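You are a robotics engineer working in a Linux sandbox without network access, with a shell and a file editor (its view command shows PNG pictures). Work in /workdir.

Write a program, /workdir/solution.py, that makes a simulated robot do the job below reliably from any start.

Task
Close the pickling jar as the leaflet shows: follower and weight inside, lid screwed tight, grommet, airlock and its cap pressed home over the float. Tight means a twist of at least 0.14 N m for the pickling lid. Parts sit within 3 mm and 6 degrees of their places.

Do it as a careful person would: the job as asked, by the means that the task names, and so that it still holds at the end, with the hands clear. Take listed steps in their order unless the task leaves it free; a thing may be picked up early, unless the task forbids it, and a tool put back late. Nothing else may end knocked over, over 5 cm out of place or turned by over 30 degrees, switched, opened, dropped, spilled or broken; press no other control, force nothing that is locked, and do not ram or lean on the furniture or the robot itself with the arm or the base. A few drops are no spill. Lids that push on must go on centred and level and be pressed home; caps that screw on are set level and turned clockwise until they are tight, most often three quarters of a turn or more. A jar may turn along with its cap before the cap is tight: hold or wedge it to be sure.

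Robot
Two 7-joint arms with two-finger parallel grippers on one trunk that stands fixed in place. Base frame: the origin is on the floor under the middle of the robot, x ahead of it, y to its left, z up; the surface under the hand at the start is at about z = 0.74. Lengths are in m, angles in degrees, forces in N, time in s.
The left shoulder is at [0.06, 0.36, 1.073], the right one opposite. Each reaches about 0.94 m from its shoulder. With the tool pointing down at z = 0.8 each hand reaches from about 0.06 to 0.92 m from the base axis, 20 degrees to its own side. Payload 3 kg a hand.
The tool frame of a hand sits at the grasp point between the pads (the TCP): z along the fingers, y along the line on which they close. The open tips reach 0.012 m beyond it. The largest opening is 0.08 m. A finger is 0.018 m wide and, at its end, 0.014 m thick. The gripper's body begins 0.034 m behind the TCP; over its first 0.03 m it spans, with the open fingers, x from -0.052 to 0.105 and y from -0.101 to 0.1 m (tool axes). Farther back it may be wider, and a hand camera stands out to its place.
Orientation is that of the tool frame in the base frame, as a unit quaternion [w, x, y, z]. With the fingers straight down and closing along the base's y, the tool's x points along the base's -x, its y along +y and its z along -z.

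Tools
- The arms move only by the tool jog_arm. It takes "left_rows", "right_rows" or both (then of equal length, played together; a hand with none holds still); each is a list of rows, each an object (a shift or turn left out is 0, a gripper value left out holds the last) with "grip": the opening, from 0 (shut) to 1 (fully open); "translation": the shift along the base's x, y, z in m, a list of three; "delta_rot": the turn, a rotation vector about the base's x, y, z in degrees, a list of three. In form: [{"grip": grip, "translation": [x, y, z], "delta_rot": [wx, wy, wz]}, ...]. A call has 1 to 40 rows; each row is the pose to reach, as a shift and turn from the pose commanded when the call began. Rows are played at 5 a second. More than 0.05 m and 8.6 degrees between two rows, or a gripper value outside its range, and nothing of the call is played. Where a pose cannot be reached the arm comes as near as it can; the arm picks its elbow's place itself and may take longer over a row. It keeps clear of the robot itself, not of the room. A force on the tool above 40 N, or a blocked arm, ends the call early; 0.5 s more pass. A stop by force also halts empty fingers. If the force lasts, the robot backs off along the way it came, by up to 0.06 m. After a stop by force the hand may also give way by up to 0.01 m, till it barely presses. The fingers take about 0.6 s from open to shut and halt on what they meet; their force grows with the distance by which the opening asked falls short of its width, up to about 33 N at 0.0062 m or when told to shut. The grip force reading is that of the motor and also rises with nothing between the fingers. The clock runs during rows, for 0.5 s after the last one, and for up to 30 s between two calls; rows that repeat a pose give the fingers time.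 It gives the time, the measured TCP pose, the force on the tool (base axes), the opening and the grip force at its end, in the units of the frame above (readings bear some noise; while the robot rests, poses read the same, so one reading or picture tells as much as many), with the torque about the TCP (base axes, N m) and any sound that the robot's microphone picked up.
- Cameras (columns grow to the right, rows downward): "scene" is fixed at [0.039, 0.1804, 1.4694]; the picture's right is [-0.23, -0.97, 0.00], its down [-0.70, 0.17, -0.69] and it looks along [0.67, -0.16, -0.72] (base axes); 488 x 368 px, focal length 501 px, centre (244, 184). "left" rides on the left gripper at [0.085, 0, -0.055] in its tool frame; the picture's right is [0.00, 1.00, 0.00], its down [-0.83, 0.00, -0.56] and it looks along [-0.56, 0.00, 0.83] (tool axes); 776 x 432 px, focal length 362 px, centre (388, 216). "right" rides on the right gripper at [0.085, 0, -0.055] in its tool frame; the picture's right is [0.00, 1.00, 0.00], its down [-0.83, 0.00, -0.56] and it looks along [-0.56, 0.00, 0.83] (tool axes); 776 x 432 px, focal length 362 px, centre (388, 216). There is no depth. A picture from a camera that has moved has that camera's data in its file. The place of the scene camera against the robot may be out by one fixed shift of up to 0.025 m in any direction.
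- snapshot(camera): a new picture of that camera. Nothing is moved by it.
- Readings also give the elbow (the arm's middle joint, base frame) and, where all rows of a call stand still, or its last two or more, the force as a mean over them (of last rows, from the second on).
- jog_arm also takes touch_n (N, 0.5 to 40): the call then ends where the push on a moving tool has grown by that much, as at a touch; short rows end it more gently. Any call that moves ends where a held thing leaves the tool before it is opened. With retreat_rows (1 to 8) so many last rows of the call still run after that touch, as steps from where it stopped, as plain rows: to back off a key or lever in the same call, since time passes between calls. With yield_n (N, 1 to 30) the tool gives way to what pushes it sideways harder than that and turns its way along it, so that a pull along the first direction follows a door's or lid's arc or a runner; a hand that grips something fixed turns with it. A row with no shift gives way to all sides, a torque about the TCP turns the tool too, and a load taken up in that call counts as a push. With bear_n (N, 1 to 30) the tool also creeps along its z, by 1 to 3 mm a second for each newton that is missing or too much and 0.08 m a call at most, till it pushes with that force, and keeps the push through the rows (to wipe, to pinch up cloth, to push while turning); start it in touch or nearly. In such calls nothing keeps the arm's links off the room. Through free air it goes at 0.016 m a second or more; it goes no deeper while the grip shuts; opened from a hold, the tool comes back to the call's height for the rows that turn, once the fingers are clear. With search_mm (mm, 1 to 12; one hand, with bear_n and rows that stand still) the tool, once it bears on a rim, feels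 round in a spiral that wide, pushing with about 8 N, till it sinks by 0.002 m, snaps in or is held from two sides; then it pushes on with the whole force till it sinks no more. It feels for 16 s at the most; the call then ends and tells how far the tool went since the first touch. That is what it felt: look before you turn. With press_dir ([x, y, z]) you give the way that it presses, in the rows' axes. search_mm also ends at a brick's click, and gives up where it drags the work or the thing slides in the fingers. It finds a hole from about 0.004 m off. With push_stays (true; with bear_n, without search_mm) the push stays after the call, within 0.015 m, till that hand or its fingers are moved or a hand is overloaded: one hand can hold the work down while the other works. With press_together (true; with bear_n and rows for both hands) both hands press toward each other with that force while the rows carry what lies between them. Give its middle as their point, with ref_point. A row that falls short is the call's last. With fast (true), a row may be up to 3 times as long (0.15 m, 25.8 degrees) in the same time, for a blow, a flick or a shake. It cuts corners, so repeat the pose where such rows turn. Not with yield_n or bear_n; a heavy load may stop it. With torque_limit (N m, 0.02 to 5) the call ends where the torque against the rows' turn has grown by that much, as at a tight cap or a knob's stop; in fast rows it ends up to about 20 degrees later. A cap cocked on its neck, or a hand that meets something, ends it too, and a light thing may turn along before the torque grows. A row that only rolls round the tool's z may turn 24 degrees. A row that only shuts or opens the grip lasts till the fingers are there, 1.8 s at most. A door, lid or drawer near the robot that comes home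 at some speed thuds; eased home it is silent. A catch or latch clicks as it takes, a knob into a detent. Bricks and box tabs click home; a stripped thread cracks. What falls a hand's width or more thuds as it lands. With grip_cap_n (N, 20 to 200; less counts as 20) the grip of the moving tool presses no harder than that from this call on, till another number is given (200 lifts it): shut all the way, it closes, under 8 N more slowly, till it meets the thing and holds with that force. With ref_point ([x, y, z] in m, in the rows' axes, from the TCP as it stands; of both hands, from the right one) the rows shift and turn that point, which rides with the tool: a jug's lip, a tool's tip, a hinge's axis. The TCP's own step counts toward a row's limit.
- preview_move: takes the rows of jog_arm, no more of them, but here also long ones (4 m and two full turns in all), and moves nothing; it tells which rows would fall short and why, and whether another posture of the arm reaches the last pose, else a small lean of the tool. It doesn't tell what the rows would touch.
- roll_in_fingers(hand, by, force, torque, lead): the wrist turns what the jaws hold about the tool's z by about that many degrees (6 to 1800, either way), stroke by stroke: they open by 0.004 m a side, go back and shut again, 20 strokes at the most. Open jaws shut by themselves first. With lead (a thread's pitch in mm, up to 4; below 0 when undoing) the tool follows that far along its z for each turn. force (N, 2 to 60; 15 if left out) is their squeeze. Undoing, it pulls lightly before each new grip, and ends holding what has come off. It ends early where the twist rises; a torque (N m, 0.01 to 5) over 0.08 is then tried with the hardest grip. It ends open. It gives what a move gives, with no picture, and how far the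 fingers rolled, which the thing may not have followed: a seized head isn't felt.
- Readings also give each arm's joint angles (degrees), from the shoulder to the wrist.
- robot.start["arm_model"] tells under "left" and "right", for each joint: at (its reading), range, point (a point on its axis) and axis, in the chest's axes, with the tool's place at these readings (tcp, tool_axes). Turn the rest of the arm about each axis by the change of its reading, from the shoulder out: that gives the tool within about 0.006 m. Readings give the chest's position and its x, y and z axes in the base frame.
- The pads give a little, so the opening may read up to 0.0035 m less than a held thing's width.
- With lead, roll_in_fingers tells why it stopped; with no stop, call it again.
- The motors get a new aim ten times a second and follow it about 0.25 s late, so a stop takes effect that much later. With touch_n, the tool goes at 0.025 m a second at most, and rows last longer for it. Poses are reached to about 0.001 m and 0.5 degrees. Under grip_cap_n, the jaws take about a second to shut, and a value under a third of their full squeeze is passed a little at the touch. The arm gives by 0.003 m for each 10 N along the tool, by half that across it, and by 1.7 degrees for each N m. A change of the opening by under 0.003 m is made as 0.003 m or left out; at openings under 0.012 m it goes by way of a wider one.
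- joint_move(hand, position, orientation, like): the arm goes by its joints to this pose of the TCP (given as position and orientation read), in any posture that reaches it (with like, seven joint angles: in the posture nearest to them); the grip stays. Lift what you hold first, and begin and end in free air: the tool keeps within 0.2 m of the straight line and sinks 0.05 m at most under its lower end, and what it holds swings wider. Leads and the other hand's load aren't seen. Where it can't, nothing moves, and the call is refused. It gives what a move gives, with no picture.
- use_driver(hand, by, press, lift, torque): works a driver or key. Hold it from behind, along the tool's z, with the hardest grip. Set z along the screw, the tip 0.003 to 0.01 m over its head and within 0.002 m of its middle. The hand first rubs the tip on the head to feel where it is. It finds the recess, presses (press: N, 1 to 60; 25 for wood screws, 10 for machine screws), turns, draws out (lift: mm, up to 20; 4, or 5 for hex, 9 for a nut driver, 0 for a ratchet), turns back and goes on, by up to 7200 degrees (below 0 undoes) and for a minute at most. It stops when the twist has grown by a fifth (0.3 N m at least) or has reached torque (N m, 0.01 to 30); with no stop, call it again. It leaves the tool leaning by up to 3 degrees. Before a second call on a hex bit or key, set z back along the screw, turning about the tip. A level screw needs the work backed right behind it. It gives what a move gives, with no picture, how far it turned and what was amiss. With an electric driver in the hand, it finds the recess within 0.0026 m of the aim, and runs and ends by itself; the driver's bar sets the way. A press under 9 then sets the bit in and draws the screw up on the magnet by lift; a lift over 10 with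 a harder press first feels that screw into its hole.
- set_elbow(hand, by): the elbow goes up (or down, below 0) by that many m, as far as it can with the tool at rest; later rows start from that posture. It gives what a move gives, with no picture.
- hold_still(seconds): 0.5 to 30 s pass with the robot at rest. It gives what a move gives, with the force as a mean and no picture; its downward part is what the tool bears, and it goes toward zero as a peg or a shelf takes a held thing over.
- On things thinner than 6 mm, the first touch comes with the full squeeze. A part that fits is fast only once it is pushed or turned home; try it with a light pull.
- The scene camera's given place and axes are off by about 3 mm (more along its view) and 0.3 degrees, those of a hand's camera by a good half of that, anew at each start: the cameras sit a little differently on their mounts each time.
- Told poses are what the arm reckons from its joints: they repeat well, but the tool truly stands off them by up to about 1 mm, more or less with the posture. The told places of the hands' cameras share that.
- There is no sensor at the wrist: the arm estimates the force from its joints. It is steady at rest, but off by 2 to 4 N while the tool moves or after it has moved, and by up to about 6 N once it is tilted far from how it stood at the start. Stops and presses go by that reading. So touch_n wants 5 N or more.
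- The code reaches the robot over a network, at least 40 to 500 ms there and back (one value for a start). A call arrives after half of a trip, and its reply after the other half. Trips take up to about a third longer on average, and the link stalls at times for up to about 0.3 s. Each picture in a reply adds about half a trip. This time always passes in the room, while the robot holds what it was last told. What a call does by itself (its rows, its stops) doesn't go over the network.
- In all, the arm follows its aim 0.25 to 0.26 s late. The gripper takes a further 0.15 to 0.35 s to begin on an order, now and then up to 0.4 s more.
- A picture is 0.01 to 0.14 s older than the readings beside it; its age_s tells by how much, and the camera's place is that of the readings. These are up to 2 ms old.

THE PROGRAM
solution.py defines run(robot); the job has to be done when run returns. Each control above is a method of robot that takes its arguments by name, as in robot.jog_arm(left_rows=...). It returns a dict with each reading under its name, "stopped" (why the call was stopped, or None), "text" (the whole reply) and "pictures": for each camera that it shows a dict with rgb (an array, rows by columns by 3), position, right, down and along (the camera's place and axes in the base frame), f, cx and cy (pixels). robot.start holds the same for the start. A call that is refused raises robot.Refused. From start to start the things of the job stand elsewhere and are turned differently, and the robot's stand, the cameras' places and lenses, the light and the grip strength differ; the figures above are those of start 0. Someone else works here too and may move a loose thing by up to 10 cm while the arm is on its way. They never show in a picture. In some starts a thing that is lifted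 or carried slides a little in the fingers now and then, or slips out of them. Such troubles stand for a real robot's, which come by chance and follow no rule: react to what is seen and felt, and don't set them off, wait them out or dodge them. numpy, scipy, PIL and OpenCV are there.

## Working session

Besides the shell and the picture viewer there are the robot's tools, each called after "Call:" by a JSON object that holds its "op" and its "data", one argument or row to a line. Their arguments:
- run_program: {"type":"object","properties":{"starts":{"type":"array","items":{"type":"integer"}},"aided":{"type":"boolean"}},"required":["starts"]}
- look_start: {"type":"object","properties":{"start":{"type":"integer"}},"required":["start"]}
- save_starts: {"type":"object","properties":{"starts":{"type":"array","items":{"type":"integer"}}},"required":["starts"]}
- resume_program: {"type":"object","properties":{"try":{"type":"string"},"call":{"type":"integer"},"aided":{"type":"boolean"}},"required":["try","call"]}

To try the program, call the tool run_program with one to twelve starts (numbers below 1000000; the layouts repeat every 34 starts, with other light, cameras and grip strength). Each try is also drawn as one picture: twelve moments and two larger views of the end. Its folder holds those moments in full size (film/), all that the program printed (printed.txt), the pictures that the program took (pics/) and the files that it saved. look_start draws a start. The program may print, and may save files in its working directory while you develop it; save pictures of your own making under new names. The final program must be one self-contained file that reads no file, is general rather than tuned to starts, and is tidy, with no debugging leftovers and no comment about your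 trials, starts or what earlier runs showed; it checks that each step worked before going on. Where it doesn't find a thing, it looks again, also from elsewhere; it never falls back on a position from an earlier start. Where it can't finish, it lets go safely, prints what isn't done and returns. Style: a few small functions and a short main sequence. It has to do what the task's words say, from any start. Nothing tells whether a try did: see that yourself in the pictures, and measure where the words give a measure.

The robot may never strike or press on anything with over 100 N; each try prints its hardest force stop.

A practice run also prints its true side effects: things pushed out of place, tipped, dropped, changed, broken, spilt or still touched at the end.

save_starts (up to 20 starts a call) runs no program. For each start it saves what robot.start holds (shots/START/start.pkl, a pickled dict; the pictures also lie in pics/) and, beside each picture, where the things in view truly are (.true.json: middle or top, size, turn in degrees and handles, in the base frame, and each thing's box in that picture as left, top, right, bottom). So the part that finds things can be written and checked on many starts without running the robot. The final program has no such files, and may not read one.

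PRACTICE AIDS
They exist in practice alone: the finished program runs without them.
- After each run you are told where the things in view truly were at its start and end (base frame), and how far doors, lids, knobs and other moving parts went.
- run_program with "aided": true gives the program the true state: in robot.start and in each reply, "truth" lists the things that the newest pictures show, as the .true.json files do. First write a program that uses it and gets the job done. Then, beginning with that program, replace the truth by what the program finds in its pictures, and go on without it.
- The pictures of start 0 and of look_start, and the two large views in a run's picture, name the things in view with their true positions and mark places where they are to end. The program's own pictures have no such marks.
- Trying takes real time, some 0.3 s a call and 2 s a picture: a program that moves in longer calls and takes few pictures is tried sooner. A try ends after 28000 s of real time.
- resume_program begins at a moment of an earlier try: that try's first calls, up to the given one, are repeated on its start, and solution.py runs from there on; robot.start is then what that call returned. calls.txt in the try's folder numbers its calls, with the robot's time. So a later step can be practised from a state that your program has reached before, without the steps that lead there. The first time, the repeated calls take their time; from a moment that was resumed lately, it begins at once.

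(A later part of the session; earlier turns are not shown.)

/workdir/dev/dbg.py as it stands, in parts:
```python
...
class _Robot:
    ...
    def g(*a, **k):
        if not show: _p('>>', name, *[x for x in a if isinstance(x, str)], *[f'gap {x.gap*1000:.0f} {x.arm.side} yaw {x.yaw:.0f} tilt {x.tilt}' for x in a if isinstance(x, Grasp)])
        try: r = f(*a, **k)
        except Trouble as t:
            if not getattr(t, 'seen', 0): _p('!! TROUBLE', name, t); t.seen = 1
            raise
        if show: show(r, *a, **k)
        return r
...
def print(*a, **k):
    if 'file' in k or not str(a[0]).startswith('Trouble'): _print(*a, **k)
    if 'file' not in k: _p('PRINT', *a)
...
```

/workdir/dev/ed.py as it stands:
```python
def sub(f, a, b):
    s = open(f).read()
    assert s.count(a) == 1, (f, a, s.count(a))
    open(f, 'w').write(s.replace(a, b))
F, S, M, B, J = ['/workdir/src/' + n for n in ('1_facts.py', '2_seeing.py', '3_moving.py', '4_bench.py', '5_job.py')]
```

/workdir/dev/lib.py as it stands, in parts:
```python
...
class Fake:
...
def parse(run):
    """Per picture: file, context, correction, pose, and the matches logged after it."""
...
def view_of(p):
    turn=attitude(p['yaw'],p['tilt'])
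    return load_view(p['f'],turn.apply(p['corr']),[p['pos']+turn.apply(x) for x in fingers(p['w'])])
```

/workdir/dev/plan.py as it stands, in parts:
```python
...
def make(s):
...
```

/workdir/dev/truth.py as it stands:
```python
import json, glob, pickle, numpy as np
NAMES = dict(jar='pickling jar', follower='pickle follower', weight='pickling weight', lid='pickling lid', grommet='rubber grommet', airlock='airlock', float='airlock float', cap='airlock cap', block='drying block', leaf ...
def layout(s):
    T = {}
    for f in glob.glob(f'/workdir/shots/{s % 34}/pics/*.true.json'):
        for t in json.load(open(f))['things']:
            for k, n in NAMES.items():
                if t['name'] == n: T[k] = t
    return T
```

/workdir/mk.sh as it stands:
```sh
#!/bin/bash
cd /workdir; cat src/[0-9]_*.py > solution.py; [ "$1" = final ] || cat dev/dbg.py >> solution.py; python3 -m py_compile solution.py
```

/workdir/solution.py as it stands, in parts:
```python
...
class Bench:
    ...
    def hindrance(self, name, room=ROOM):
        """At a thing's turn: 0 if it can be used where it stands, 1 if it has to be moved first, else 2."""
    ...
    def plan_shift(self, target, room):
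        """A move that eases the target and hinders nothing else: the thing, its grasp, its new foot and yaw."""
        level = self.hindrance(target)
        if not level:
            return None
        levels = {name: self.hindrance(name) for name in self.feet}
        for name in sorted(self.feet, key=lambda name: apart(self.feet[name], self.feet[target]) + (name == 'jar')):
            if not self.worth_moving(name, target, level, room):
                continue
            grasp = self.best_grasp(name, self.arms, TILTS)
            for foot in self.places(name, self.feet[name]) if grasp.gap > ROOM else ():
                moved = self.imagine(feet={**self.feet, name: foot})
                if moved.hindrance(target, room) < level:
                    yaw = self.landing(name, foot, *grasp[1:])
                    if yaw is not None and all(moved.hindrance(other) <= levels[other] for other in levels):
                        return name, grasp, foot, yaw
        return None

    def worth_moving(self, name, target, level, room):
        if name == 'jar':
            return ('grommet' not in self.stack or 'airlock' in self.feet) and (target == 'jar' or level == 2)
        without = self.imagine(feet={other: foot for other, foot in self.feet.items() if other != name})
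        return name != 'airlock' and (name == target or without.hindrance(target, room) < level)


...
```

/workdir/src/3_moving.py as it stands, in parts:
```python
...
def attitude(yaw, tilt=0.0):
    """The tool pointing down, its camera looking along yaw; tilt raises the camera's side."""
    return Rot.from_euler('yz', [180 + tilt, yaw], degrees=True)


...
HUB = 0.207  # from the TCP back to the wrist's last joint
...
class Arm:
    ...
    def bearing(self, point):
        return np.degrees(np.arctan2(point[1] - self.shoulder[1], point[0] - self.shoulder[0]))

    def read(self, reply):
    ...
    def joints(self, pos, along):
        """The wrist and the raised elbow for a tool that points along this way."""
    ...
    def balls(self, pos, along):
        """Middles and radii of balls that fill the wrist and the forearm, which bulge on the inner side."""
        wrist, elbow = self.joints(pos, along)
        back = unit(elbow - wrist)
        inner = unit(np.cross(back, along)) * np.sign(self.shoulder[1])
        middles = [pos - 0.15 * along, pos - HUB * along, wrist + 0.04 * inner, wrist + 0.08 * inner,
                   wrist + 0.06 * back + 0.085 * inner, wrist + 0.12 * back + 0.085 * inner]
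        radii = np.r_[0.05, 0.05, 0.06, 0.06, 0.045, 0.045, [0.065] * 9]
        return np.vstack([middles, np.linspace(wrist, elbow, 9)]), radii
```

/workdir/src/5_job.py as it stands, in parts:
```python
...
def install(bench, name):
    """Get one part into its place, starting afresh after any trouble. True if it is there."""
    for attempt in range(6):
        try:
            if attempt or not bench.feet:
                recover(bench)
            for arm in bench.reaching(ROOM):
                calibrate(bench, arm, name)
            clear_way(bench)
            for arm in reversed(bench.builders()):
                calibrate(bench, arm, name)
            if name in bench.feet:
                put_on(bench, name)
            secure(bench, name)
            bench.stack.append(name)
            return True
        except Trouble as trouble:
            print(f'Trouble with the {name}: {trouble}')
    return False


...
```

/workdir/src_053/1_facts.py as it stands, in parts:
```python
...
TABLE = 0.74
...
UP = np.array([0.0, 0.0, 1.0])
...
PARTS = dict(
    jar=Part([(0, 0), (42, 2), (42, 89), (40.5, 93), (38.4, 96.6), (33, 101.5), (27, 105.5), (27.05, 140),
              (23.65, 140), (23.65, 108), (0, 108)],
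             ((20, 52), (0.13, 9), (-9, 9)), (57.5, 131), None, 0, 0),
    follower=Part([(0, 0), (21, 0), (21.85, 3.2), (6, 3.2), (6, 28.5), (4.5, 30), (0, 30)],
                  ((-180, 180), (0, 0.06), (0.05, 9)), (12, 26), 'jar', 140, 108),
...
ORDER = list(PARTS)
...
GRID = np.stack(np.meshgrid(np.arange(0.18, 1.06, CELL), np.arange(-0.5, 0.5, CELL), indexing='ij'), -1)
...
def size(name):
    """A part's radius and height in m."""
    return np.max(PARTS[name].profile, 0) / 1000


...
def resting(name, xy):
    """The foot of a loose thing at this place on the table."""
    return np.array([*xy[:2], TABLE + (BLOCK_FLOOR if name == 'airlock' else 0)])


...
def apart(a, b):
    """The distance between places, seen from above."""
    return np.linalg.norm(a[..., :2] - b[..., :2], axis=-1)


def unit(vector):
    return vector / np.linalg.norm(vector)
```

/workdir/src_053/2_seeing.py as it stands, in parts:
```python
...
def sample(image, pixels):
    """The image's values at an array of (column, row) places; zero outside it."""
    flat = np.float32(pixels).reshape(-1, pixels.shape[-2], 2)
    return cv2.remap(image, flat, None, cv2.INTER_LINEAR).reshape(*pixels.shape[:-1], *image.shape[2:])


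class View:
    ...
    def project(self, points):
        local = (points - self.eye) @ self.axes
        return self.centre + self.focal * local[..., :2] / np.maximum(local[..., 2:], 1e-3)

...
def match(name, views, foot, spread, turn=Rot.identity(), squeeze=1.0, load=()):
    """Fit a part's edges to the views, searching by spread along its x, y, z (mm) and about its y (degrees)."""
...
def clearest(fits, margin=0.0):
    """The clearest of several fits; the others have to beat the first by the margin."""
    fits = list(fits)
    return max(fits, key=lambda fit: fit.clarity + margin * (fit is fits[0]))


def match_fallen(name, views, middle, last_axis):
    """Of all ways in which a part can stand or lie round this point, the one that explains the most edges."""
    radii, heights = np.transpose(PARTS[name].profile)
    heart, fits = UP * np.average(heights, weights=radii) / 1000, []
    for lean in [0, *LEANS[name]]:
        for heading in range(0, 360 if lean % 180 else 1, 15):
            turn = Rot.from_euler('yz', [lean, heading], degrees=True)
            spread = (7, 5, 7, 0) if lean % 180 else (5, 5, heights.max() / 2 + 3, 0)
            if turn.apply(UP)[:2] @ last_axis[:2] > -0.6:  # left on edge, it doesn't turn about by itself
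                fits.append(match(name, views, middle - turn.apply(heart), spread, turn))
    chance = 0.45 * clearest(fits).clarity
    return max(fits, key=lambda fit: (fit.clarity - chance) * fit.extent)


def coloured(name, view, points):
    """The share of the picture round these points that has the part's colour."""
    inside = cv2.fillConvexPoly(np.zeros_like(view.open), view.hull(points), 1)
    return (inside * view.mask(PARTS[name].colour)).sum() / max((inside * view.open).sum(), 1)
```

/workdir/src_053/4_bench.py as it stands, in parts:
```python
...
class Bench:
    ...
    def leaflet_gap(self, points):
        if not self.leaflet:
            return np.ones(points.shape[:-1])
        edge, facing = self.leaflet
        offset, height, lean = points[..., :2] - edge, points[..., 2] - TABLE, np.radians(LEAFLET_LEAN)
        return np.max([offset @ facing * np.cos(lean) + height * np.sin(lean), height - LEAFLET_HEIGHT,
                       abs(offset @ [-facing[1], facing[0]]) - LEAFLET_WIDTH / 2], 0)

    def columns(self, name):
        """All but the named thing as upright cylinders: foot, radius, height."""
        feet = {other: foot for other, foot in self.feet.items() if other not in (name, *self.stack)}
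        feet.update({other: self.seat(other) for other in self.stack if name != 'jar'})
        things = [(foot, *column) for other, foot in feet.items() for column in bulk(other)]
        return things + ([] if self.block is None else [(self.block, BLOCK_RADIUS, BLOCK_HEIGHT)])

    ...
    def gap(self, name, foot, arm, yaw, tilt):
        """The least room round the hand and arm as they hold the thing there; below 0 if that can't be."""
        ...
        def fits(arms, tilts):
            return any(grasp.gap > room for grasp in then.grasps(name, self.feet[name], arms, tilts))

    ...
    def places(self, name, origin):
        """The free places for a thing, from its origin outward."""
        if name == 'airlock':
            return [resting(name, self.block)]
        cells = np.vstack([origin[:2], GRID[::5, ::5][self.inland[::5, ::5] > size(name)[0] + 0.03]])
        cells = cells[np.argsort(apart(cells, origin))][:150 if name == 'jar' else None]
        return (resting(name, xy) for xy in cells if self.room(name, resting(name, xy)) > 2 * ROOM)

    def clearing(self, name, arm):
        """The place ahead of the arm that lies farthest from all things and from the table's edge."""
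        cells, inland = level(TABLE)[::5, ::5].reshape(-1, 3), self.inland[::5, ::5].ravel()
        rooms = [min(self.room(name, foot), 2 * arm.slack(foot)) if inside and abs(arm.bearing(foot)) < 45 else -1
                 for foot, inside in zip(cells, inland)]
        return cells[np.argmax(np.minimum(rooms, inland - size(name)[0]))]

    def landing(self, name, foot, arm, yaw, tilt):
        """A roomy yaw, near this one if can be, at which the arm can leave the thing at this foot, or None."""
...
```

View /workdir/runs/054_start152/film.png

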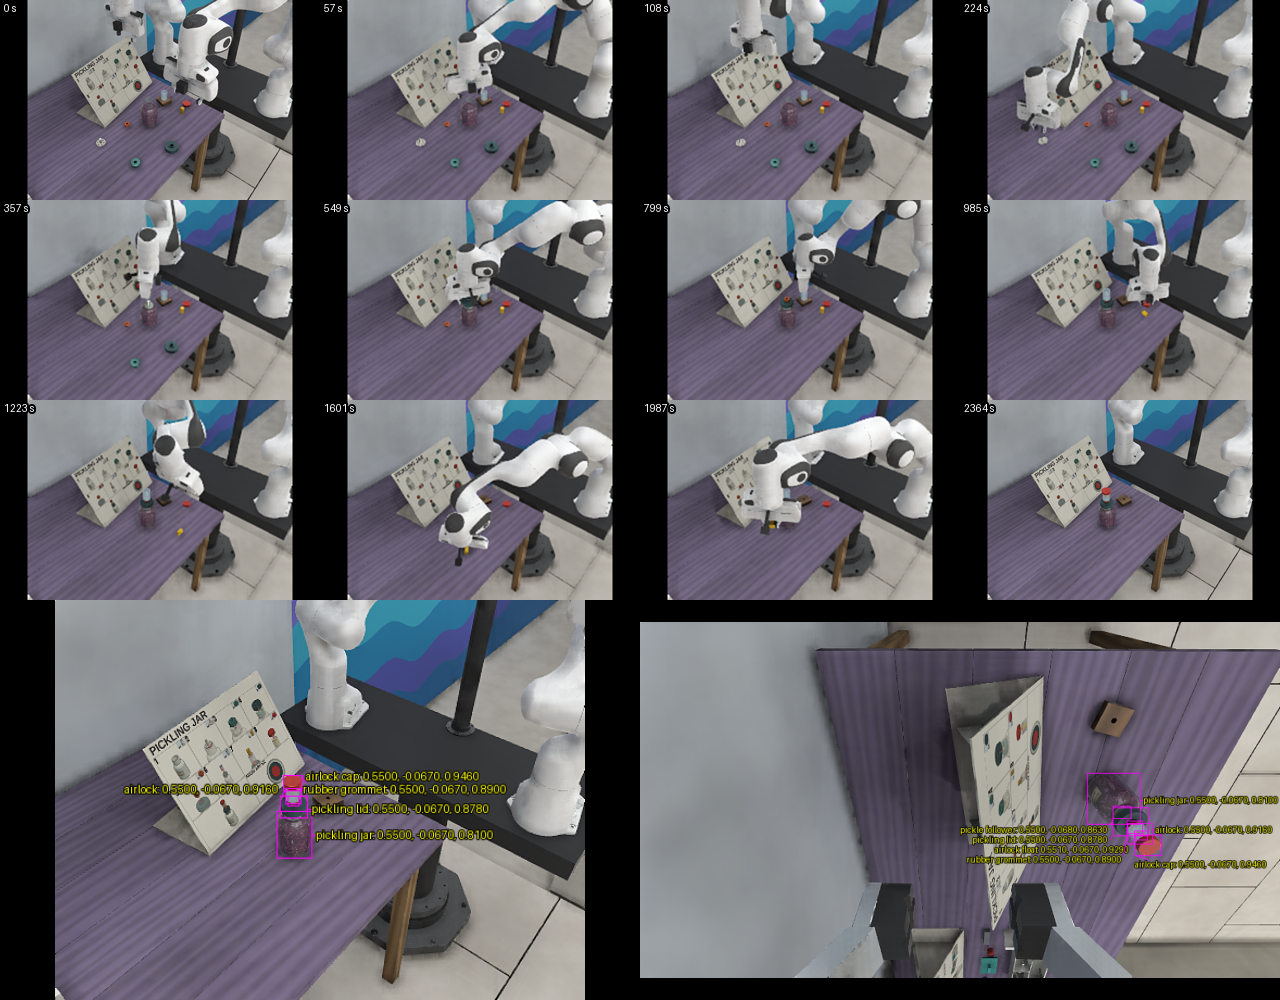

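```bash
cd /workdir && head -40 dev/plan.py; sed -n '902,903p' runs/054_start152/log.txt >/dev/null; sed -n '881,902p' runs/054_start152/log.txt | grep -E 'match|leaflet' | cut -c1-140; ls shots | head -40 | tr '\n' ' '; ls runs/054_start152/pics | tail -5; grep -l "leant" runs/*/log.txt
```

```text
from lib import *
def make(s):
    T=layout(s); b=Bench(Fake(s))
    b.feet={n:resting(n,T[n]['centre']) for n in ORDER}
    b.block=resting('block',T['airlock']['centre'])
    a=np.radians(T['leaflet']['yaw']+270); f=np.array([np.cos(a),np.sin(a)])
    b.leaflet=(np.array(T['leaflet']['centre'][:2])+0.096*f,f)
    xs=[p[0] for p in b.feet.values()]; ys=[p[1] for p in b.feet.values()]
    b.inland=np.minimum(GRID[...,0]-(min(xs)-0.05),(max(ys)+0.05)-GRID[...,1])
    return b
def sim(b, disturb=None):
    out=[]; ok=True
    for k,name in enumerate(ORDER[1:]):
        if disturb and disturb[0]==k: out.append(disturb[1](b))
        for _ in range(8):
            plan=next(filter(None,(b.plan_shift(n,r) for n in ORDER if n in b.feet for r in (0.014,0.008))),None)
            if not plan: break
            n,g,foot,yaw=plan
            out.append(f'<{n} {apart(foot,b.feet[n])*1000:.0f}mm {g.arm.side[0]} t{g.tilt} g{g.gap*1000:.0f} dy{yaw-g.yaw:.0f}>')
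            b.feet[n]=foot; b.arm=g.arm
        try: g=b.best_grasp(name,b.builders())
        except Trouble: out.append('NO BUILDER'); return False,out
        g.arm.calibrated=True; b.arm=g.arm
        out.append(f'{name[:3]} {g.arm.side[0]}{g.gap*1000:.0f}'+('!!' if g.gap<0 else '!' if g.gap<ROOM else ''))
        ok&=g.gap>0
        del b.feet[name]; b.stack.append(name)
    return ok,out
if __name__=='__main__':
    for s in map(int,sys.argv[1:]):
        t=time.time(); ok,out=sim(make(s)); print(s,'ok ' if ok else 'BAD',f'{time.time()-t:.0f}s',' '.join(out),flush=True)
     leaflet (array([ 0.498, -0.23 ]), array([-0.1391731 ,  0.99026807]))
     match float x4 s12 [0.6787 0.0481 0.74  ] d [-5.3 -0.9  0. ] lean 0.0 clar 0.50 col 0.73
     match cap x4 s12 [0.3182 0.0072 0.74  ] d [0.2 0.2 0. ] lean 0.0 clar 1.51 col 0.87
     match jar+airlock@143 x4 s35 [ 0.5465 -0.0678  0.74  ] d [  0.5 -17.8   0. ] lean 0.0 clar 0.82 col 0.31
     match jar+float@174 x4 s35 [ 0.5465 -0.0677  0.74  ] d [  0.5 -17.7   0. ] lean 0.0 clar 0.75 col 0.31
     match jar+float@177 x4 s35 [ 0.5465 -0.0678  0.74  ] d [  0.5 -17.8   0. ] lean 0.0 clar 0.74 col 0.31
     match jar+float@180 x4 s35 [ 0.5465 -0.0678  0.74  ] d [  0.5 -17.8   0. ] lean 0.0 clar 0.74 col 0.31
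0 1 10 11 12 13 14 15 16 17 18 19 2 20 21 22 23 24 25 26 27 28 29 3 30 31 32 33 4 5 6 7 8 9 971_left.png
983_left.json
983_left.png
987_left.json
987_left.png
runs/017_start3/log.txt
runs/034_start0/log.txt
runs/041_start17/log.txt
runs/048_start1/log.txt
runs/048_start3/log.txt
runs/050_start19/log.txt
runs/051_start21/log.txt
runs/051_start25/log.txt
runs/051_start7/log.txt
runs/054_start152/log.txt
```

```bash
cd /workdir && cat dev/lib.py | head -40; cat > dev/lean.py <<'E'
from lib import *
from plan import make
b=make(16); b.stack=ORDER[:6]
b.feet=dict(jar=resting('jar',[0.5465,-0.0678]),cap=resting('cap',[0.318,0.007]))
b.block=resting('block',[0.377,-0.102]); b.leaflet=(np.array([0.498,-0.23]),np.array([-0.139,0.99]))
arm=b.arms[0]
def fk(J):
    m=Fake(16).start['arm_model']['left']; st=Fake(16).start
    pts=[np.array(p,float) for p in m['point']]; ax=[np.array(a,float) for a in m['axis']]; tcp=np.array(m['tcp'],float)
    for i in range(7):
        R=Rot.from_rotvec(ax[i]*np.radians(J[i]-m['at'][i]))
        for k in range(i+1,7): pts[k]=pts[i]+R.apply(pts[k]-pts[i]); ax[k]=R.apply(ax[k])
        tcp=pts[i]+R.apply(tcp-pts[i])
    return np.array(pts)+st['chest position'],np.array(ax),tcp+st['chest position']
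for pos,yaw,tilt,J in [([0.7481,0.0963,0.7794],-146.5,57.3,[47,57,-24,89,-71,34,-49]),([0.755,0.1028,0.7894],-146.2,60.4,[54,60,-34,89,-65,32,-50]),([0.7772,0.0772,0.7598],-148.3,52.8,[50,66,-33,80,-49,27,-65])]:
    pos=np.array(pos); along=attitude(yaw,tilt).apply(UP)
    balls,r=arm.balls(pos,along); g=[]
    for base,radius,height in b.columns('float'):
        out,over=apart(balls,base)-radius,balls[:,2]-base[2]-height
        g.append(np.where((out>0)&(over>0),np.hypot(out,over),np.maximum(out,over)))
    print('model gaps',np.round((np.min(g,0)-r)*1000), 'leaflet', np.round((b.leaflet_gap(balls)-r).min()*1000),'table',np.round((balls[:,2]-r-TABLE).min()*1000))
    w,e=arm.joints(pos,along); p,a,t=fk(J)
    print(' model wrist',w.round(3),'elbow',e.round(3),' true',p[3].round(3),p[4].round(3),p[5].round(3),p[6].round(3),'axis6',a[5].round(2),t.round(3))
    back=unit(e-w); print(' inner',(unit(np.cross(back,along))*np.sign(arm.shoulder[1])).round(2))
E
PYTHONPATH=dev python3 dev/lean.py
```

```text
import sys, re, json, glob, pickle, time, numpy as np, cv2
sys.path.insert(0,'/workdir/dev')
exec(''.join(open(f).read() for f in sorted(glob.glob('/workdir/src/[0-9]_*.py'))))
from truth import layout
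class Fake:
    class Refused(Exception): pass
    def __init__(s, n): s.start = pickle.load(open(f'/workdir/shots/{n % 34}/start.pkl','rb'))
def load_view(f, corr=np.zeros(3), hidden=None):
    d=json.load(open(f[:-4]+'.json')); d['rgb']=cv2.imread(f)[...,::-1]
    if hidden is None:
        A=np.array([d['right'],d['down'],d['along']]).T; C=np.array([[0,1,0],[-.83,0,-.56],[-.56,0,.83]]).T
        turn=Rot.from_matrix(A@C.T); pos=np.array(d['position'])-turn.apply([.085,0,-.055])
        hidden=[pos+turn.apply(p) for p in fingers(0.08)]
    return View(d,corr,hidden)
def parse(run):
    """Per picture: file, context, correction, pose, and the matches logged after it."""
    pics=[f for f in sorted(glob.glob(run+'/pics/*.png'),key=lambda f:int(f.split('/')[-1].split('_')[0])) if not f.split('/')[-1].startswith('000')]
    nums=lambda s: np.array(re.findall(r'-?\d+\.?\d*(?:e[-+]?\d+)?',s),float)
    out=[]; ctx=''; corr={'l':np.zeros(3),'r':np.zeros(3)}; last=None
    for l in open(run+'/log.txt'):
        if l.startswith('>>'): ctx=l[3:].strip()
        elif ' snap' in l[:12]:
            if len(out)>=len(pics): break
            out.append(dict(f=pics[len(out)],ctx=ctx,corr=corr[last['side']].copy(),matches=[],**last))
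        elif l.startswith('#') and ' yaw ' in l and "'seconds'" not in l:
            last=dict(side=l.split()[2],pos=nums(re.search(r'\[(.*?)\]',l)[1]),yaw=float(re.search(r'yaw (\S+)',l)[1]),tilt=float(re.search(r'tilt (\S+?),',l)[1]),w=float(re.search(r' w (\S+)',l)[1]))
        elif 'correction' in l: corr[last['side']]=nums(l)/1000
        elif l.strip().startswith('match') and out and 'truth' in l:
            br=re.findall(r'\[([^\]]*)\]',l); out[-1]['matches'].append((l.split()[1],nums(br[0]),nums(br[0])-nums(br[2])/1000))
    return out
def view_of(p):
    turn=attitude(p['yaw'],p['tilt'])
    return load_view(p['f'],turn.apply(p['corr']),[p['pos']+turn.apply(x) for x in fingers(p['w'])])Traceback (most recent call last):
  File "/workdir/dev/lean.py", line 1, in <module>
    from lib import *
  File "/workdir/dev/lib.py", line 1, in <module>
    import sys, re, json, glob, pickle, time, numpy as np, cv2
ModuleNotFoundError: No module named 'cv2'
```

```bash
cd /workdir && cp -r src src_054 && PYTHONPATH=dev python3 - <<'E'
from ed import *
sub(M,"""        middles = [pos - 0.15 * along, pos - HUB * along, wrist + 0.04 * inner, wrist + 0.08 * inner,
                   wrist + 0.06 * back + 0.085 * inner, wrist + 0.12 * back + 0.085 * inner]
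        radii = np.r_[0.05, 0.05, 0.06, 0.06, 0.045, 0.045, [0.065] * 9]
""","""        middles = [*(pos - np.outer([0.15, HUB, HUB + 0.04], along)), wrist + 0.04 * inner, wrist + 0.08 * inner,
                   wrist + 0.06 * back + 0.085 * inner, wrist + 0.12 * back + 0.085 * inner]
        radii = np.r_[[0.05] * 3, 0.06, 0.06, 0.045, 0.045, [0.065] * 9]
""")
sub(J,"for attempt in range(6):","for attempt in range(10):")
E
cat >> dev/lean.py <<'E'
b.inland=np.minimum.reduce([GRID[...,0]-0.27,0.2-GRID[...,1]])
for tilt in (53,58,61):
    origin=b.clearing('float',arm)
    for foot in b.places('float',origin):
        yaw=b.landing('float',foot+0.005*UP,arm,arm.bearing(foot)+arm.sideways,tilt)
        if yaw is not None: print(tilt,origin,foot,yaw,b.gap('float',foot+0.005*UP,arm,yaw,tilt)); break
E
cd dev && python3 lean.py | grep -v 'model wrist\|inner'; nproc; (for s in $(seq 0 33); do echo $s; done) | timeout 400 xargs -P $(nproc) -n 3 python3 plan.py | sort -n | cut -c1-200
```

```text
model gaps [ 45.   8. -11.  62.  61. 117. 160.  61.  81. 106. 140. 178. 220. 264.
 309. 355.] leaflet 209.0 table 70.0
model gaps [ 51.  12. -10.  65.  66. 120. 163.  63.  82. 107. 141. 180. 222. 266.
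 311. 357.] leaflet 209.0 table 73.0
model gaps [ 62.  27.   2.  49.  39.  86. 127.  59.  75.  93. 121. 156. 195. 238.
 281. 327.] leaflet 193.0 table 50.0
53 [0.69  0.055 0.74 ] [0.675 0.1   0.74 ] -148.92960753179062 0.005527975436593627
58 [0.69  0.055 0.74 ] [0.66 0.1  0.74] -149.44176234585112 0.0064000998548905605
61 [0.69  0.055 0.74 ] [0.66 0.1  0.74] -149.44176234585112 0.006096220747496481
2
0 ok  19s <follower 96mm r t30 g16 dy-19> <cap 35mm r t0 g29 dy-3> fol r18 wei r24 lid r30 gro r37 air r28 flo r33 cap r15
1 ok  4s <lid 57mm l t-12 g22 dy-49> fol l22 wei r22 lid r16 gro r17 air r28 flo r42 cap r26
2 ok  3s <weight 29mm l t-12 g22 dy-28> fol l44 wei l18 lid l22 gro l34 air l28 flo l20 cap l35
3 ok  17s <lid 66mm l t-20 g10 dy-45> <float 19mm l t30 g17 dy-1> fol l45 wei l37 lid l15 gro l13 air l28 flo r16 cap r26
4 ok  4s <follower 53mm l t-20 g38 dy17> fol l18 wei l17 lid l28 gro l30 air l28 flo l24 cap l48
5 ok  2s fol l27 wei r39 lid r49 gro r16 air r28 flo r46 cap r38
6 ok  1s fol l52 wei r36 lid r19 gro r18 air r28 flo r30 cap r41
7 ok  1s fol l34 wei l35 lid l49 gro l48 air l28 flo l47 cap l48
8 ok  19s <jar 46mm r t-12 g25 dy1> <follower 167mm l t-20 g16 dy85> fol r14 wei r47 lid r32 gro r16 air r28 flo r66 cap r44
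9 ok  2s <weight 43mm l t-20 g21 dy15> fol l19 wei r15 lid l41 gro l21 air l22 flo r16 cap r20
10 ok  9s <follower 124mm l t-20 g29 dy1> fol r16 wei r24 lid r12 gro r36 air r28 flo r37 cap r13
11 ok  12s <weight 31mm l t-12 g28 dy7> <float 38mm l t30 g16 dy-245> fol l32 wei r16 lid r17 gro l20 air l14 flo l14 cap l34
12 ok  1s fol l14 wei l32 lid r39 gro r4! air r28 flo r24 cap r48
13 ok  67s <jar 63mm l t-12 g24 dy-4> <follower 101mm r t38 g9 dy-55> <float 156mm r t0 g18 dy-212> fol r16 wei r20 lid r32 gro r48 air r20 flo r14 cap r48
14 ok  7s <cap 43mm l t0 g31 dy8> fol r47 wei l36 lid l28 gro l5 air l28 flo l17 cap l12
15 ok  1s fol l42 wei l6 lid l12 gro l20 air l25 flo l56 cap l48
16 ok  0s fol r32 wei l17 lid l49 gro l14 air l28 flo l27 cap l45
17 ok  0s fol l29 wei l31 lid l17 gro l38 air l28 flo l28 cap l46
18 ok  2s <follower 47mm l t-12 g18 dy27> fol l16 wei r14 lid r49 gro r31 air r28 flo l66 cap l36
19 ok  1s fol l29 wei l40 lid r23 gro r17 air r28 flo r59 cap r44
20 ok  28s <jar 46mm l t0 g109 dy-1> <weight 93mm l t30 g12 dy99> fol l34 wei l15 lid l5 gro l44 air l9 flo l15 cap l33
21 ok  0s fol l18 wei l37 lid l17 gro l42 air l28 flo l66 cap l48
22 ok  4s <follower 22mm l t-12 g31 dy-0> <lid 51mm l t-12 g17 dy-55> fol l25 wei l38 lid l18 gro l23 air l28 flo l8 cap l34
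23 ok  1s fol l44 wei l23 lid l39 gro l21 air l28 flo l29 cap l24
24 ok  26s <grommet 16mm l t-12 g12 dy26> <float 18mm l t-12 g15 dy10> <float 67mm l t-12 g17 dy-72> fol r7 wei r25 lid r39 gro r16 air r28 flo l17 cap l48
25 ok  13s <follower 23mm l t-20 g22 dy-1> <float 25mm l t20 g15 dy-11> fol r15 wei r28 lid l22 gro l5! air l28 flo r15 cap r37
26 ok  3s fol l25 wei l43 lid r32 gro r39 air r28 flo r66 cap r15
27 ok  7s <lid 66mm l t-20 g17 dy-28> fol r31 wei r34 lid l18 gro l26 air l28 flo l65 cap l31
28 ok  22s <jar 38mm l t0 g70 dy3> <follower 60mm r t-20 g14 dy71> fol r15 wei r38 lid l7 gro l38 air l28 flo l46 cap l39
29 ok  47s <follower 189mm l t38 g13 dy-0> <lid 30mm l t0 g16 dy-56> fol r16 wei r32 lid r16 gro r13 air r28 flo r7 cap r41
30 ok  19s <weight 91mm l t-20 g12 dy-21> fol r29 wei r16 lid r41 gro r20 air r28 flo r66 cap r21
31 ok  6s <follower 33mm r t-12 g21 dy0> <lid 26mm r t-12 g38 dy-1> <float 35mm r t-12 g17 dy17> fol r19 wei r30 lid r21 gro r16 air r28 flo r16 cap r39
32 ok  11s fol l36 <lid 62mm l t-20 g10 dy-34> wei r16 lid l15 gro r36 air r28 flo r17 cap r37
33 ok  43s <weight 155mm r t-12 g5 dy-7> <grommet 9mm r t12 g8 dy-0> fol r32 wei l17 lid l33 gro r14 air r28 flo r66 cap r33
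```

```bash
cd /workdir/dev && cat > fl.py <<'E'
from lib import *
P=parse('/workdir/runs/054_start152')
groups=[]; cur=[]
for p in P:
    if p['ctx']=='look_round float': cur.append(p)
    elif cur: groups.append(cur); cur=[]
mids=[(0.384,0.046,0.755),(0.501,0.097,0.75),(0.645,0.07,0.765),(0.687,0.046,0.755),(0.765,0.1,0.765),(0.78,0.079,0.755)]
rows=[]
for g,mid in zip(groups,mids):
    row=[]
    for p in g:
        v=view_of(p); c=v.project(np.array(mid)).astype(int); im=cv2.imread(p['f'])
        im=cv2.copyMakeBorder(im,80,80,80,80,cv2.BORDER_CONSTANT)
        row.append(cv2.resize(im[c[1]+20:c[1]+140,c[0]+20:c[0]+140],(200,200),interpolation=cv2.INTER_CUBIC))
    while len(row)<4: row.append(np.zeros((200,200,3),np.uint8))
    rows.append(np.hstack(row[:4]))
cv2.imwrite('/workdir/v/fl.png',np.vstack([rows[i] for i in (0,1,3,5)]))
for i in (0,1,3,5):
    views=[view_of(p) for p in groups[i]]; mid=np.array(mids[i]); name='float'
    radii, heights = np.transpose(PARTS[name].profile); heart=UP*np.average(heights,weights=radii)/1000; fits=[]
    for heading in range(0,360,15):
        turn=Rot.from_euler('yz',[90,heading],degrees=True); fits.append((heading,match(name,views,mid-turn.apply(heart),(7,5,7,0),turn)))
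    fits.sort(key=lambda f:-f[1].clarity)
    print(i,[(h,round(f.clarity,2),f.extent) for h,f in fits[:4]],[(round(p['yaw']),round(p['tilt'])) for p in groups[i]])
E
timeout 300 python3 fl.py
```

```text
0 [(75, np.float64(1.35), 185), (255, np.float64(1.32), 184), (270, np.float64(0.63), 191), (90, np.float64(0.61), 189)] [(-48, 0), (48, 0), (144, 0), (-120, 0)]
1 [(0, np.float64(1.29), 183), (180, np.float64(1.28), 182), (195, np.float64(0.65), 183), (15, np.float64(0.62), 183)] [(-54, 0), (43, 0), (139, 0), (-125, 0)]
3 [(30, np.float64(1.04), 183), (210, np.float64(1.02), 183), (225, np.float64(0.7), 174), (45, np.float64(0.69), 182)] [(144, 0), (-120, 0), (-24, 0), (72, 0)]
5 [(30, np.float64(1.27), 182), (210, np.float64(1.24), 182), (45, np.float64(0.6), 182), (225, np.float64(0.58), 174)] [(149, 0), (-114, 0), (-18, 0), (78, 0)]
```

View /workdir/v/fl.png

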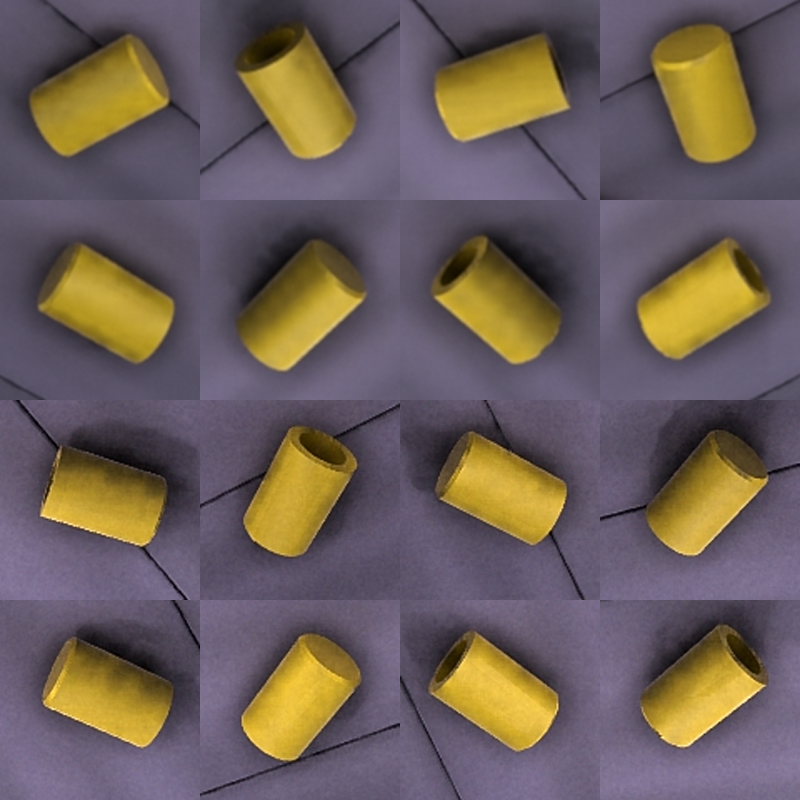

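```bash
cd /workdir && PYTHONPATH=dev python3 - <<'E'
from ed import *
sub(M,"radii = np.r_[[0.05] * 3, 0.06, 0.06, 0.045, 0.045, [0.065] * 9]","radii = np.r_[0.05, 0.05, 0.065, 0.06, 0.06, 0.045, 0.045, [0.065] * 9]")
E
cd dev && python3 lean.py | tail -3;  (for s in $(seq 0 33); do echo $s; done) | timeout 500 xargs -P 2 -n 3 python3 plan.py | sort -n | cut -c1-200
```

```text
53 [0.69  0.055 0.74 ] [0.66 0.1  0.74] -149.44176234585112 0.006440958874868147
58 [0.69  0.055 0.74 ] [0.66  0.115 0.74 ] -148.22478400761378 0.0067562153737033975
61 [0.69  0.055 0.74 ] [0.645 0.115 0.74 ] -148.7374398403893 0.00820439675849513
0 ok  21s <follower 96mm r t30 g16 dy-19> <cap 35mm r t0 g29 dy-3> fol r18 wei r24 lid r30 gro r37 air r28 flo r33 cap r15
1 ok  3s <lid 57mm l t-12 g22 dy-49> fol l22 wei r22 lid r16 gro r17 air r28 flo r42 cap r26
2 ok  2s <weight 29mm l t-12 g22 dy-28> fol l44 wei l18 lid l22 gro l34 air l28 flo l20 cap l35
3 ok  17s <lid 66mm l t-20 g10 dy-45> <float 19mm l t30 g17 dy-1> fol l45 wei l37 lid l15 gro l13 air l28 flo r16 cap r26
4 ok  2s <follower 53mm l t-20 g38 dy17> fol l18 wei l17 lid l28 gro l30 air l28 flo l24 cap l48
5 ok  1s fol l27 wei r39 lid r49 gro r16 air r28 flo r46 cap r38
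6 ok  1s fol l52 wei r36 lid r19 gro r18 air r28 flo r30 cap r41
7 ok  1s fol l34 wei l35 lid l49 gro l48 air l28 flo l47 cap l48
8 ok  20s <jar 46mm r t-12 g25 dy1> <follower 167mm l t-20 g16 dy85> fol r14 wei r47 lid r32 gro r16 air r28 flo r66 cap r44
9 ok  2s <weight 43mm l t-20 g21 dy15> fol l19 wei r15 lid l41 gro l21 air l22 flo r16 cap r20
10 ok  9s <follower 124mm l t-20 g29 dy1> fol r16 wei r24 lid r12 gro r36 air r28 flo r37 cap r13
11 ok  8s <weight 31mm l t-12 g28 dy7> <float 38mm l t30 g16 dy-245> fol l32 wei r16 lid r17 gro l20 air l14 flo l14 cap l34
12 ok  1s fol l14 wei l32 lid r39 gro r4! air r28 flo r24 cap r48
13 ok  74s <jar 63mm l t-12 g24 dy-4> <follower 101mm r t38 g9 dy-55> <float 156mm r t0 g18 dy-212> fol r16 wei r20 lid r32 gro r48 air r20 flo r14 cap r48
14 ok  7s <cap 43mm l t0 g31 dy8> fol r47 wei l36 lid l28 gro l5 air l28 flo l17 cap l12
15 ok  0s fol l42 wei l6 lid l12 gro l20 air l25 flo l56 cap l48
16 ok  0s fol r32 wei l17 lid l49 gro l14 air l28 flo l27 cap l45
17 ok  0s fol l29 wei l31 lid l17 gro l38 air l28 flo l28 cap l46
18 ok  2s <follower 47mm l t-12 g18 dy27> fol l16 wei r14 lid r49 gro r31 air r28 flo l66 cap l36
19 ok  1s fol l29 wei l40 lid r23 gro r17 air r28 flo r59 cap r44
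20 ok  36s <jar 46mm l t0 g109 dy-1> <weight 93mm l t30 g12 dy99> fol l34 wei l15 lid l5 gro l44 air l9 flo l15 cap l33
21 ok  0s fol l18 wei l37 lid l17 gro l42 air l28 flo l66 cap l48
22 ok  4s <follower 22mm l t-12 g31 dy-0> <lid 51mm l t-12 g17 dy-55> fol l25 wei l38 lid l18 gro l23 air l28 flo l8 cap l34
23 ok  1s fol l44 wei l23 lid l39 gro l21 air l28 flo l29 cap l24
24 ok  24s <grommet 16mm l t-12 g12 dy26> <float 18mm l t-12 g15 dy10> <float 67mm l t-12 g17 dy-72> fol r7 wei r25 lid r39 gro r16 air r28 flo l17 cap l48
25 ok  9s <follower 23mm l t-20 g22 dy-1> <float 25mm l t20 g15 dy-11> fol r15 wei r28 lid l22 gro l5! air l28 flo r15 cap r37
26 ok  2s fol l25 wei l43 lid r32 gro r39 air r28 flo r66 cap r15
27 ok  7s <lid 66mm l t-20 g17 dy-28> fol r31 wei r34 lid l18 gro l26 air l28 flo l65 cap l31
28 ok  17s <jar 38mm l t0 g70 dy3> <follower 60mm r t-20 g14 dy71> fol r15 wei r38 lid l7 gro l38 air l28 flo l46 cap l39
29 ok  44s <follower 189mm l t38 g13 dy-0> <lid 30mm l t0 g16 dy-56> fol r16 wei r32 lid r16 gro r13 air r28 flo r7 cap r41
30 ok  18s <weight 91mm l t-20 g12 dy-21> fol r29 wei r16 lid r41 gro r20 air r28 flo r66 cap r21
31 ok  7s <follower 33mm r t-12 g21 dy0> <lid 26mm r t-12 g38 dy-1> <float 35mm r t-12 g17 dy17> fol r19 wei r30 lid r21 gro r16 air r28 flo r16 cap r39
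32 ok  20s fol l36 <lid 62mm l t-20 g10 dy-34> wei r16 lid l15 gro r36 air r28 flo r17 cap r37
33 ok  38s <weight 155mm r t-12 g5 dy-7> <grommet 9mm r t12 g8 dy-0> fol r32 wei l17 lid l33 gro r14 air r28 flo r66 cap r33
```

```bash
cd /workdir && PYTHONPATH=dev python3 - <<'E'
from ed import *
sub(S,'''    chance = 0.45 * clearest(fits).clarity
    return max(fits, key=lambda fit: (fit.clarity - chance) * fit.extent)
''','''    chance = 0.45 * clearest(fits).clarity
    best = max(fits, key=lambda fit: (fit.clarity - chance) * fit.extent)
    axis = best.turn.apply(UP)
    top = best.foot + size(name)[1] * axis
    if name == 'float' and abs(axis[2]) < 0.5 and brightness(views, top, axis) < brightness(views, best.foot, -axis):
        return best._replace(foot=top, turn=best.turn * Rot.from_euler('y', 180, degrees=True))  # its open end is dark
    return best


def brightness(views, point, normal):
    """How bright a point of a surface is in the view that faces it best."""
    view = max(views, key=lambda view: unit(view.eye - point) @ normal)
    return sample(view.light, view.project(point[None])).item()
''')
E
cd dev && cat > fl2.py <<'E'
from lib import *
import lib
for run in sorted(glob.glob('/workdir/runs/0[45]*')):
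    try: L=open(run+'/log.txt').read()
    except Exception: continue
    if 'look_round float' not in L: continue
    P=parse(run); groups=[]; cur=[]
    for p in P:
        if p['ctx']=='look_round float': cur.append(p)
        elif cur: groups.append(cur); cur=[]
    ms=re.findall(r'look_round float\n(?:#.*\n)+ +seek float x\d+ \[(.*?)\] truth (.*)\n +fallen \[(.*?)\]\n(.*)\n',L)
    for g,(mid,tr,ax,ln) in zip(groups,ms):
        mid=np.array(mid.split(),float); views=[view_of(p) for p in g]
        r=match_fallen('float',views,mid,UP); a=r.turn.apply(UP); top=r.foot+0.03*a
        print(run[-14:],len(views),'was',ax,'now',a.round(2),r.foot.round(4),'top/foot light',round(brightness(views,top,a),2),round(brightness(views,r.foot,-a),2),ln[ln.find('|'):] if '|' in ln else '',flush=True)
E
timeout 500 python3 fl2.py; awk 'length>120' ../src/*.py
```

```text
ns/041_start17 4 was -0.5  -0.87  0.   now [-0.5  -0.87 -0.  ] [ 0.554  -0.0355  0.7506] top/foot light -0.56 -1.02 | truth err [0.8 0.9 0.6] tilt 90
ns/041_start17 4 was 0. 0. 1. now [0. 0. 1.] [ 0.5439 -0.0538  0.7402] top/foot light 0.24 -0.33 | truth err [0.9 0.2 0.2] tilt 0
ns/042_start12 4 was 0. 0. 1. now [0. 0. 1.] [0.4698 0.0726 0.7393] top/foot light 0.11 -0.55 | truth err [-0.2  0.6 -1.4] tilt 0
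uns/048_start1 4 was 0. 0. 1. now [0. 0. 1.] [0.5974 0.0194 0.7401] top/foot light 0.11 -0.65 | truth err [0.4 0.4 0.1] tilt 0
ns/048_start14 4 was 0. 0. 1. now [0. 0. 1.] [0.7087 0.1625 0.7403] top/foot light 0.08 -0.41 | truth err [ 0.7 -0.5  0.3] tilt 0
ns/048_start21 4 was 0.97 0.26 0.   now [-0.97 -0.26 -0.  ] [ 0.3462 -0.0613  0.7498] top/foot light -0.58 -0.87 | truth err [ 0.8  0.9 -0.2] tilt 90
ns/048_start21 4 was 0. 0. 1. now [0. 0. 1.] [ 0.3131 -0.0645  0.7403] top/foot light 0.17 -0.26 | truth err [0.1 0.5 0.3] tilt 0
uns/048_start3 4 was -0.97 -0.26  0.   now [-0.97 -0.26  0.  ] [ 0.6284 -0.087   0.7501] top/foot light -0.49 -1.28 | truth err [-0.1  0.1  0.1] tilt 90
uns/048_start3 4 was -0.87 -0.5   0.   now [-0.87 -0.5   0.  ] [ 0.632  -0.0629  0.7507] top/foot light -0.63 -1.39 | truth err [-0.  -0.4  0.7] tilt 90
uns/048_start3 4 was 0. 0. 1. now [0. 0. 1.] [ 0.7367 -0.0356  0.74  ] top/foot light 0.18 -0.67 | truth err [-0.3 -0.5 -0. ] tilt 0
ns/052_start39 4 was 0. 0. 1. now [0. 0. 1.] [ 0.5422 -0.0224  0.7401] top/foot light 0.3 -0.68 | truth err [0.2 0.6 0.1] tilt 0
ns/052_start39 4 was -0.87 -0.5   0.   now [-0.87 -0.5   0.  ] [0.7166 0.0108 0.7502] top/foot light -0.47 -1.1 | truth err [0.6 0.3 0.1] tilt 90
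ns/052_start39 4 was  0.  0. -1. now [ 0.  0. -1.] [ 0.6842 -0.0091  0.7702] top/foot light -0.21 -1.25 | truth err [ 0.1 -0.1  0.2] tilt 180
ns/052_start39 4 was  0.  0. -1. now [ 0.  0. -1.] [ 0.6842 -0.009   0.7703] top/foot light -0.32 -1.21 | truth err [ 0.2 -0.1  0.3] tilt 180
ns/052_start39 4 was 0.87 0.5  0.   now [0.87 0.5  0.  ] [ 0.6913 -0.0038  0.7505] top/foot light -0.29 -1.66 | truth err [0.3 0.7 0.5] tilt 90
s/054_start152 4 was 0.26 0.97 0.   now [0.26 0.97 0.  ] [0.3807 0.0308 0.7508] top/foot light -0.2 -1.56 
s/054_start152 4 was 1. 0. 0. now [-1.  0. -0.] [0.5174 0.0974 0.7509] top/foot light -0.4 -1.47 
s/054_start152 4 was  0.  0. -1. now [ 0.  0. -1.] [0.6458 0.0694 0.7703] top/foot light -0.33 -1.08 
s/054_start152 4 was 0.87 0.5  0.   now [-0.87 -0.5  -0.  ] [0.6992 0.0542 0.7501] top/foot light -0.5 -0.89 
s/054_start152 4 was  0.  0. -1. now [ 0.  0. -1.] [0.7654 0.0994 0.7701] top/foot light -0.63 -1.08 
s/054_start152 4 was 0.87 0.5  0.   now [0.87 0.5  0.  ] [0.7663 0.0702 0.7506] top/foot light -0.2 -1.61 
s/054_start152 4 was 0. 0. 1. now [0. 0. 1.] [0.6627 0.1015 0.7402] top/foot light 0.34 -0.16 
```

```bash
cd /workdir/dev && cat > fl3.py <<'E'
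from lib import *
run='/workdir/runs/048_start21'
P=parse(run); groups=[]; cur=[]
for p in P:
    if p['ctx']=='look_round float': cur.append(p)
    elif cur: groups.append(cur); cur=[]
g=groups[0]; a=np.array([-0.97,-0.26,0]); foot=np.array([0.3462,-0.0613,0.7498]); top=foot+0.03*a; row=[]
for p in g:
    v=view_of(p); c=v.project(foot+0.015*a).astype(int); im=cv2.imread(p['f'])
    for q,col in ((foot,(0,0,255)),(top,(0,255,0))): cv2.circle(im,tuple(v.project(q).round().astype(int)),1,col,-1)
    im=cv2.copyMakeBorder(im,80,80,80,80,cv2.BORDER_CONSTANT)
    row.append(cv2.resize(im[c[1]+20:c[1]+140,c[0]+20:c[0]+140],(240,240),interpolation=cv2.INTER_CUBIC))
    print(round(p['yaw']),round(p['tilt']),p['pos'],round(unit(v.eye-foot)@-a,2),round(unit(v.eye-top)@a,2))
cv2.imwrite('/workdir/v/fl3.png',np.hstack(row))
E
python3 fl3.py; grep -nE '^(>>|!!)|fallen' ../runs/048_start21/log.txt | sed -n '/stand_up float/,+12p' | head -30
```

```text
114 0 [ 0.3297 -0.0652  0.8315] -0.04 -0.15
-150 0 [ 0.3301 -0.0652  0.8317] 0.43 -0.57
-55 0 [ 0.3301 -0.0647  0.8313] -0.27 0.09
42 0 [ 0.3298 -0.0656  0.8316] -0.55 0.4
58:>> stand_up float
69:>> put_back
70:>> set_down
78:>> feel_in
109:>> inspect float
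111:>> look_round float
135:     fallen [0.97 0.26 0.  ]
137:>> stand_up float
148:>> put_back
149:>> set_down
157:>> feel_in
166:>> recover
192:>> inspect float
```

View /workdir/v/fl3.png

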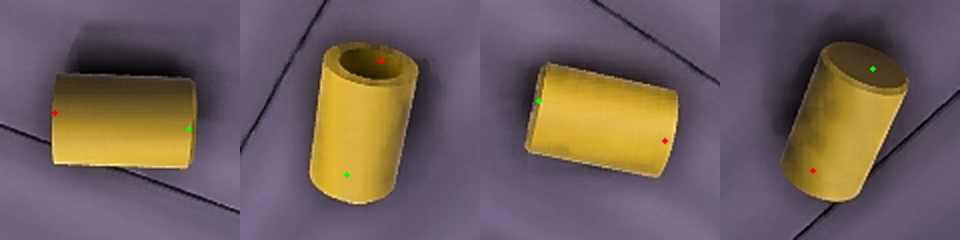

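```bash
cd /workdir && PYTHONPATH=dev python3 - <<'E'
from ed import *
sub(B,"""        level = self.hindrance(target)
        if not level:
            return None
        levels = {name: self.hindrance(name) for name in self.feet}
""","""        grade = self.hindrance(target)
        if not grade:
            return None
        grades = {name: self.hindrance(name) for name in self.feet}
""")
sub(B,"if not self.worth_moving(name, target, level, room):","if not self.worth_moving(name, target, grade, room):")
sub(B,"if moved.hindrance(target, room) < level:","if moved.hindrance(target, room) < grade:")
sub(B,"<= levels[other] for other in levels):","<= grades[other] for other in grades):")
sub(B,"def worth_moving(self, name, target, level, room):","def worth_moving(self, name, target, grade, room):")
sub(B,"(target == 'jar' or level == 2)","(target == 'jar' or grade == 2)")
sub(B,"without.hindrance(target, room) < level)","without.hindrance(target, room) < grade)")
E
grep -n '\blevels\?\b' src/*.py; ./mk.sh final; awk 'length>120' solution.py; python3 -m pyflakes solution.py 2>&1 | head; grep -nE 'open\(|_LOG|pickle|truth|import ' solution.py; wc -l solution.py; (cd dev && python3 plan.py 1 9 22); cp -r src src_055; cp solution.py src_055/solution_final.py
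```

```text
src/1_facts.py:90:def level(height):
src/2_seeing.py:45:        return sample(image, self.project(level(height)))
src/4_bench.py:90:            no_picture = self.leaflet_gap(level(height)) > min(0.7 * (height - TABLE), 0.04)
src/4_bench.py:107:        return ~np.any([*taken, self.leaflet_gap(level(TABLE)) < 0.005], 0)
src/4_bench.py:204:        cells, inland = level(TABLE)[::5, ::5].reshape(-1, 3), self.inland[::5, ::5].ravel()
python3.13: No module named pyflakes
2:import copy
3:from collections import namedtuple
4:from functools import cache
5:from itertools import product
7:import cv2
8:import numpy as np
9:from scipy.optimize import minimize
10:from scipy.spatial.transform import Rotation as Rot
1115 solution.py
1 ok  2s <lid 57mm l t-12 g22 dy-49> fol l22 wei r22 lid r16 gro r17 air r28 flo r42 cap r26
9 ok  2s <weight 43mm l t-20 g21 dy15> fol l19 wei r15 lid l41 gro l21 air l22 flo r16 cap r20
22 ok  4s <follower 22mm l t-12 g31 dy-0> <lid 51mm l t-12 g17 dy-55> fol l25 wei l38 lid l18 gro l23 air l28 flo l8 cap l34
```

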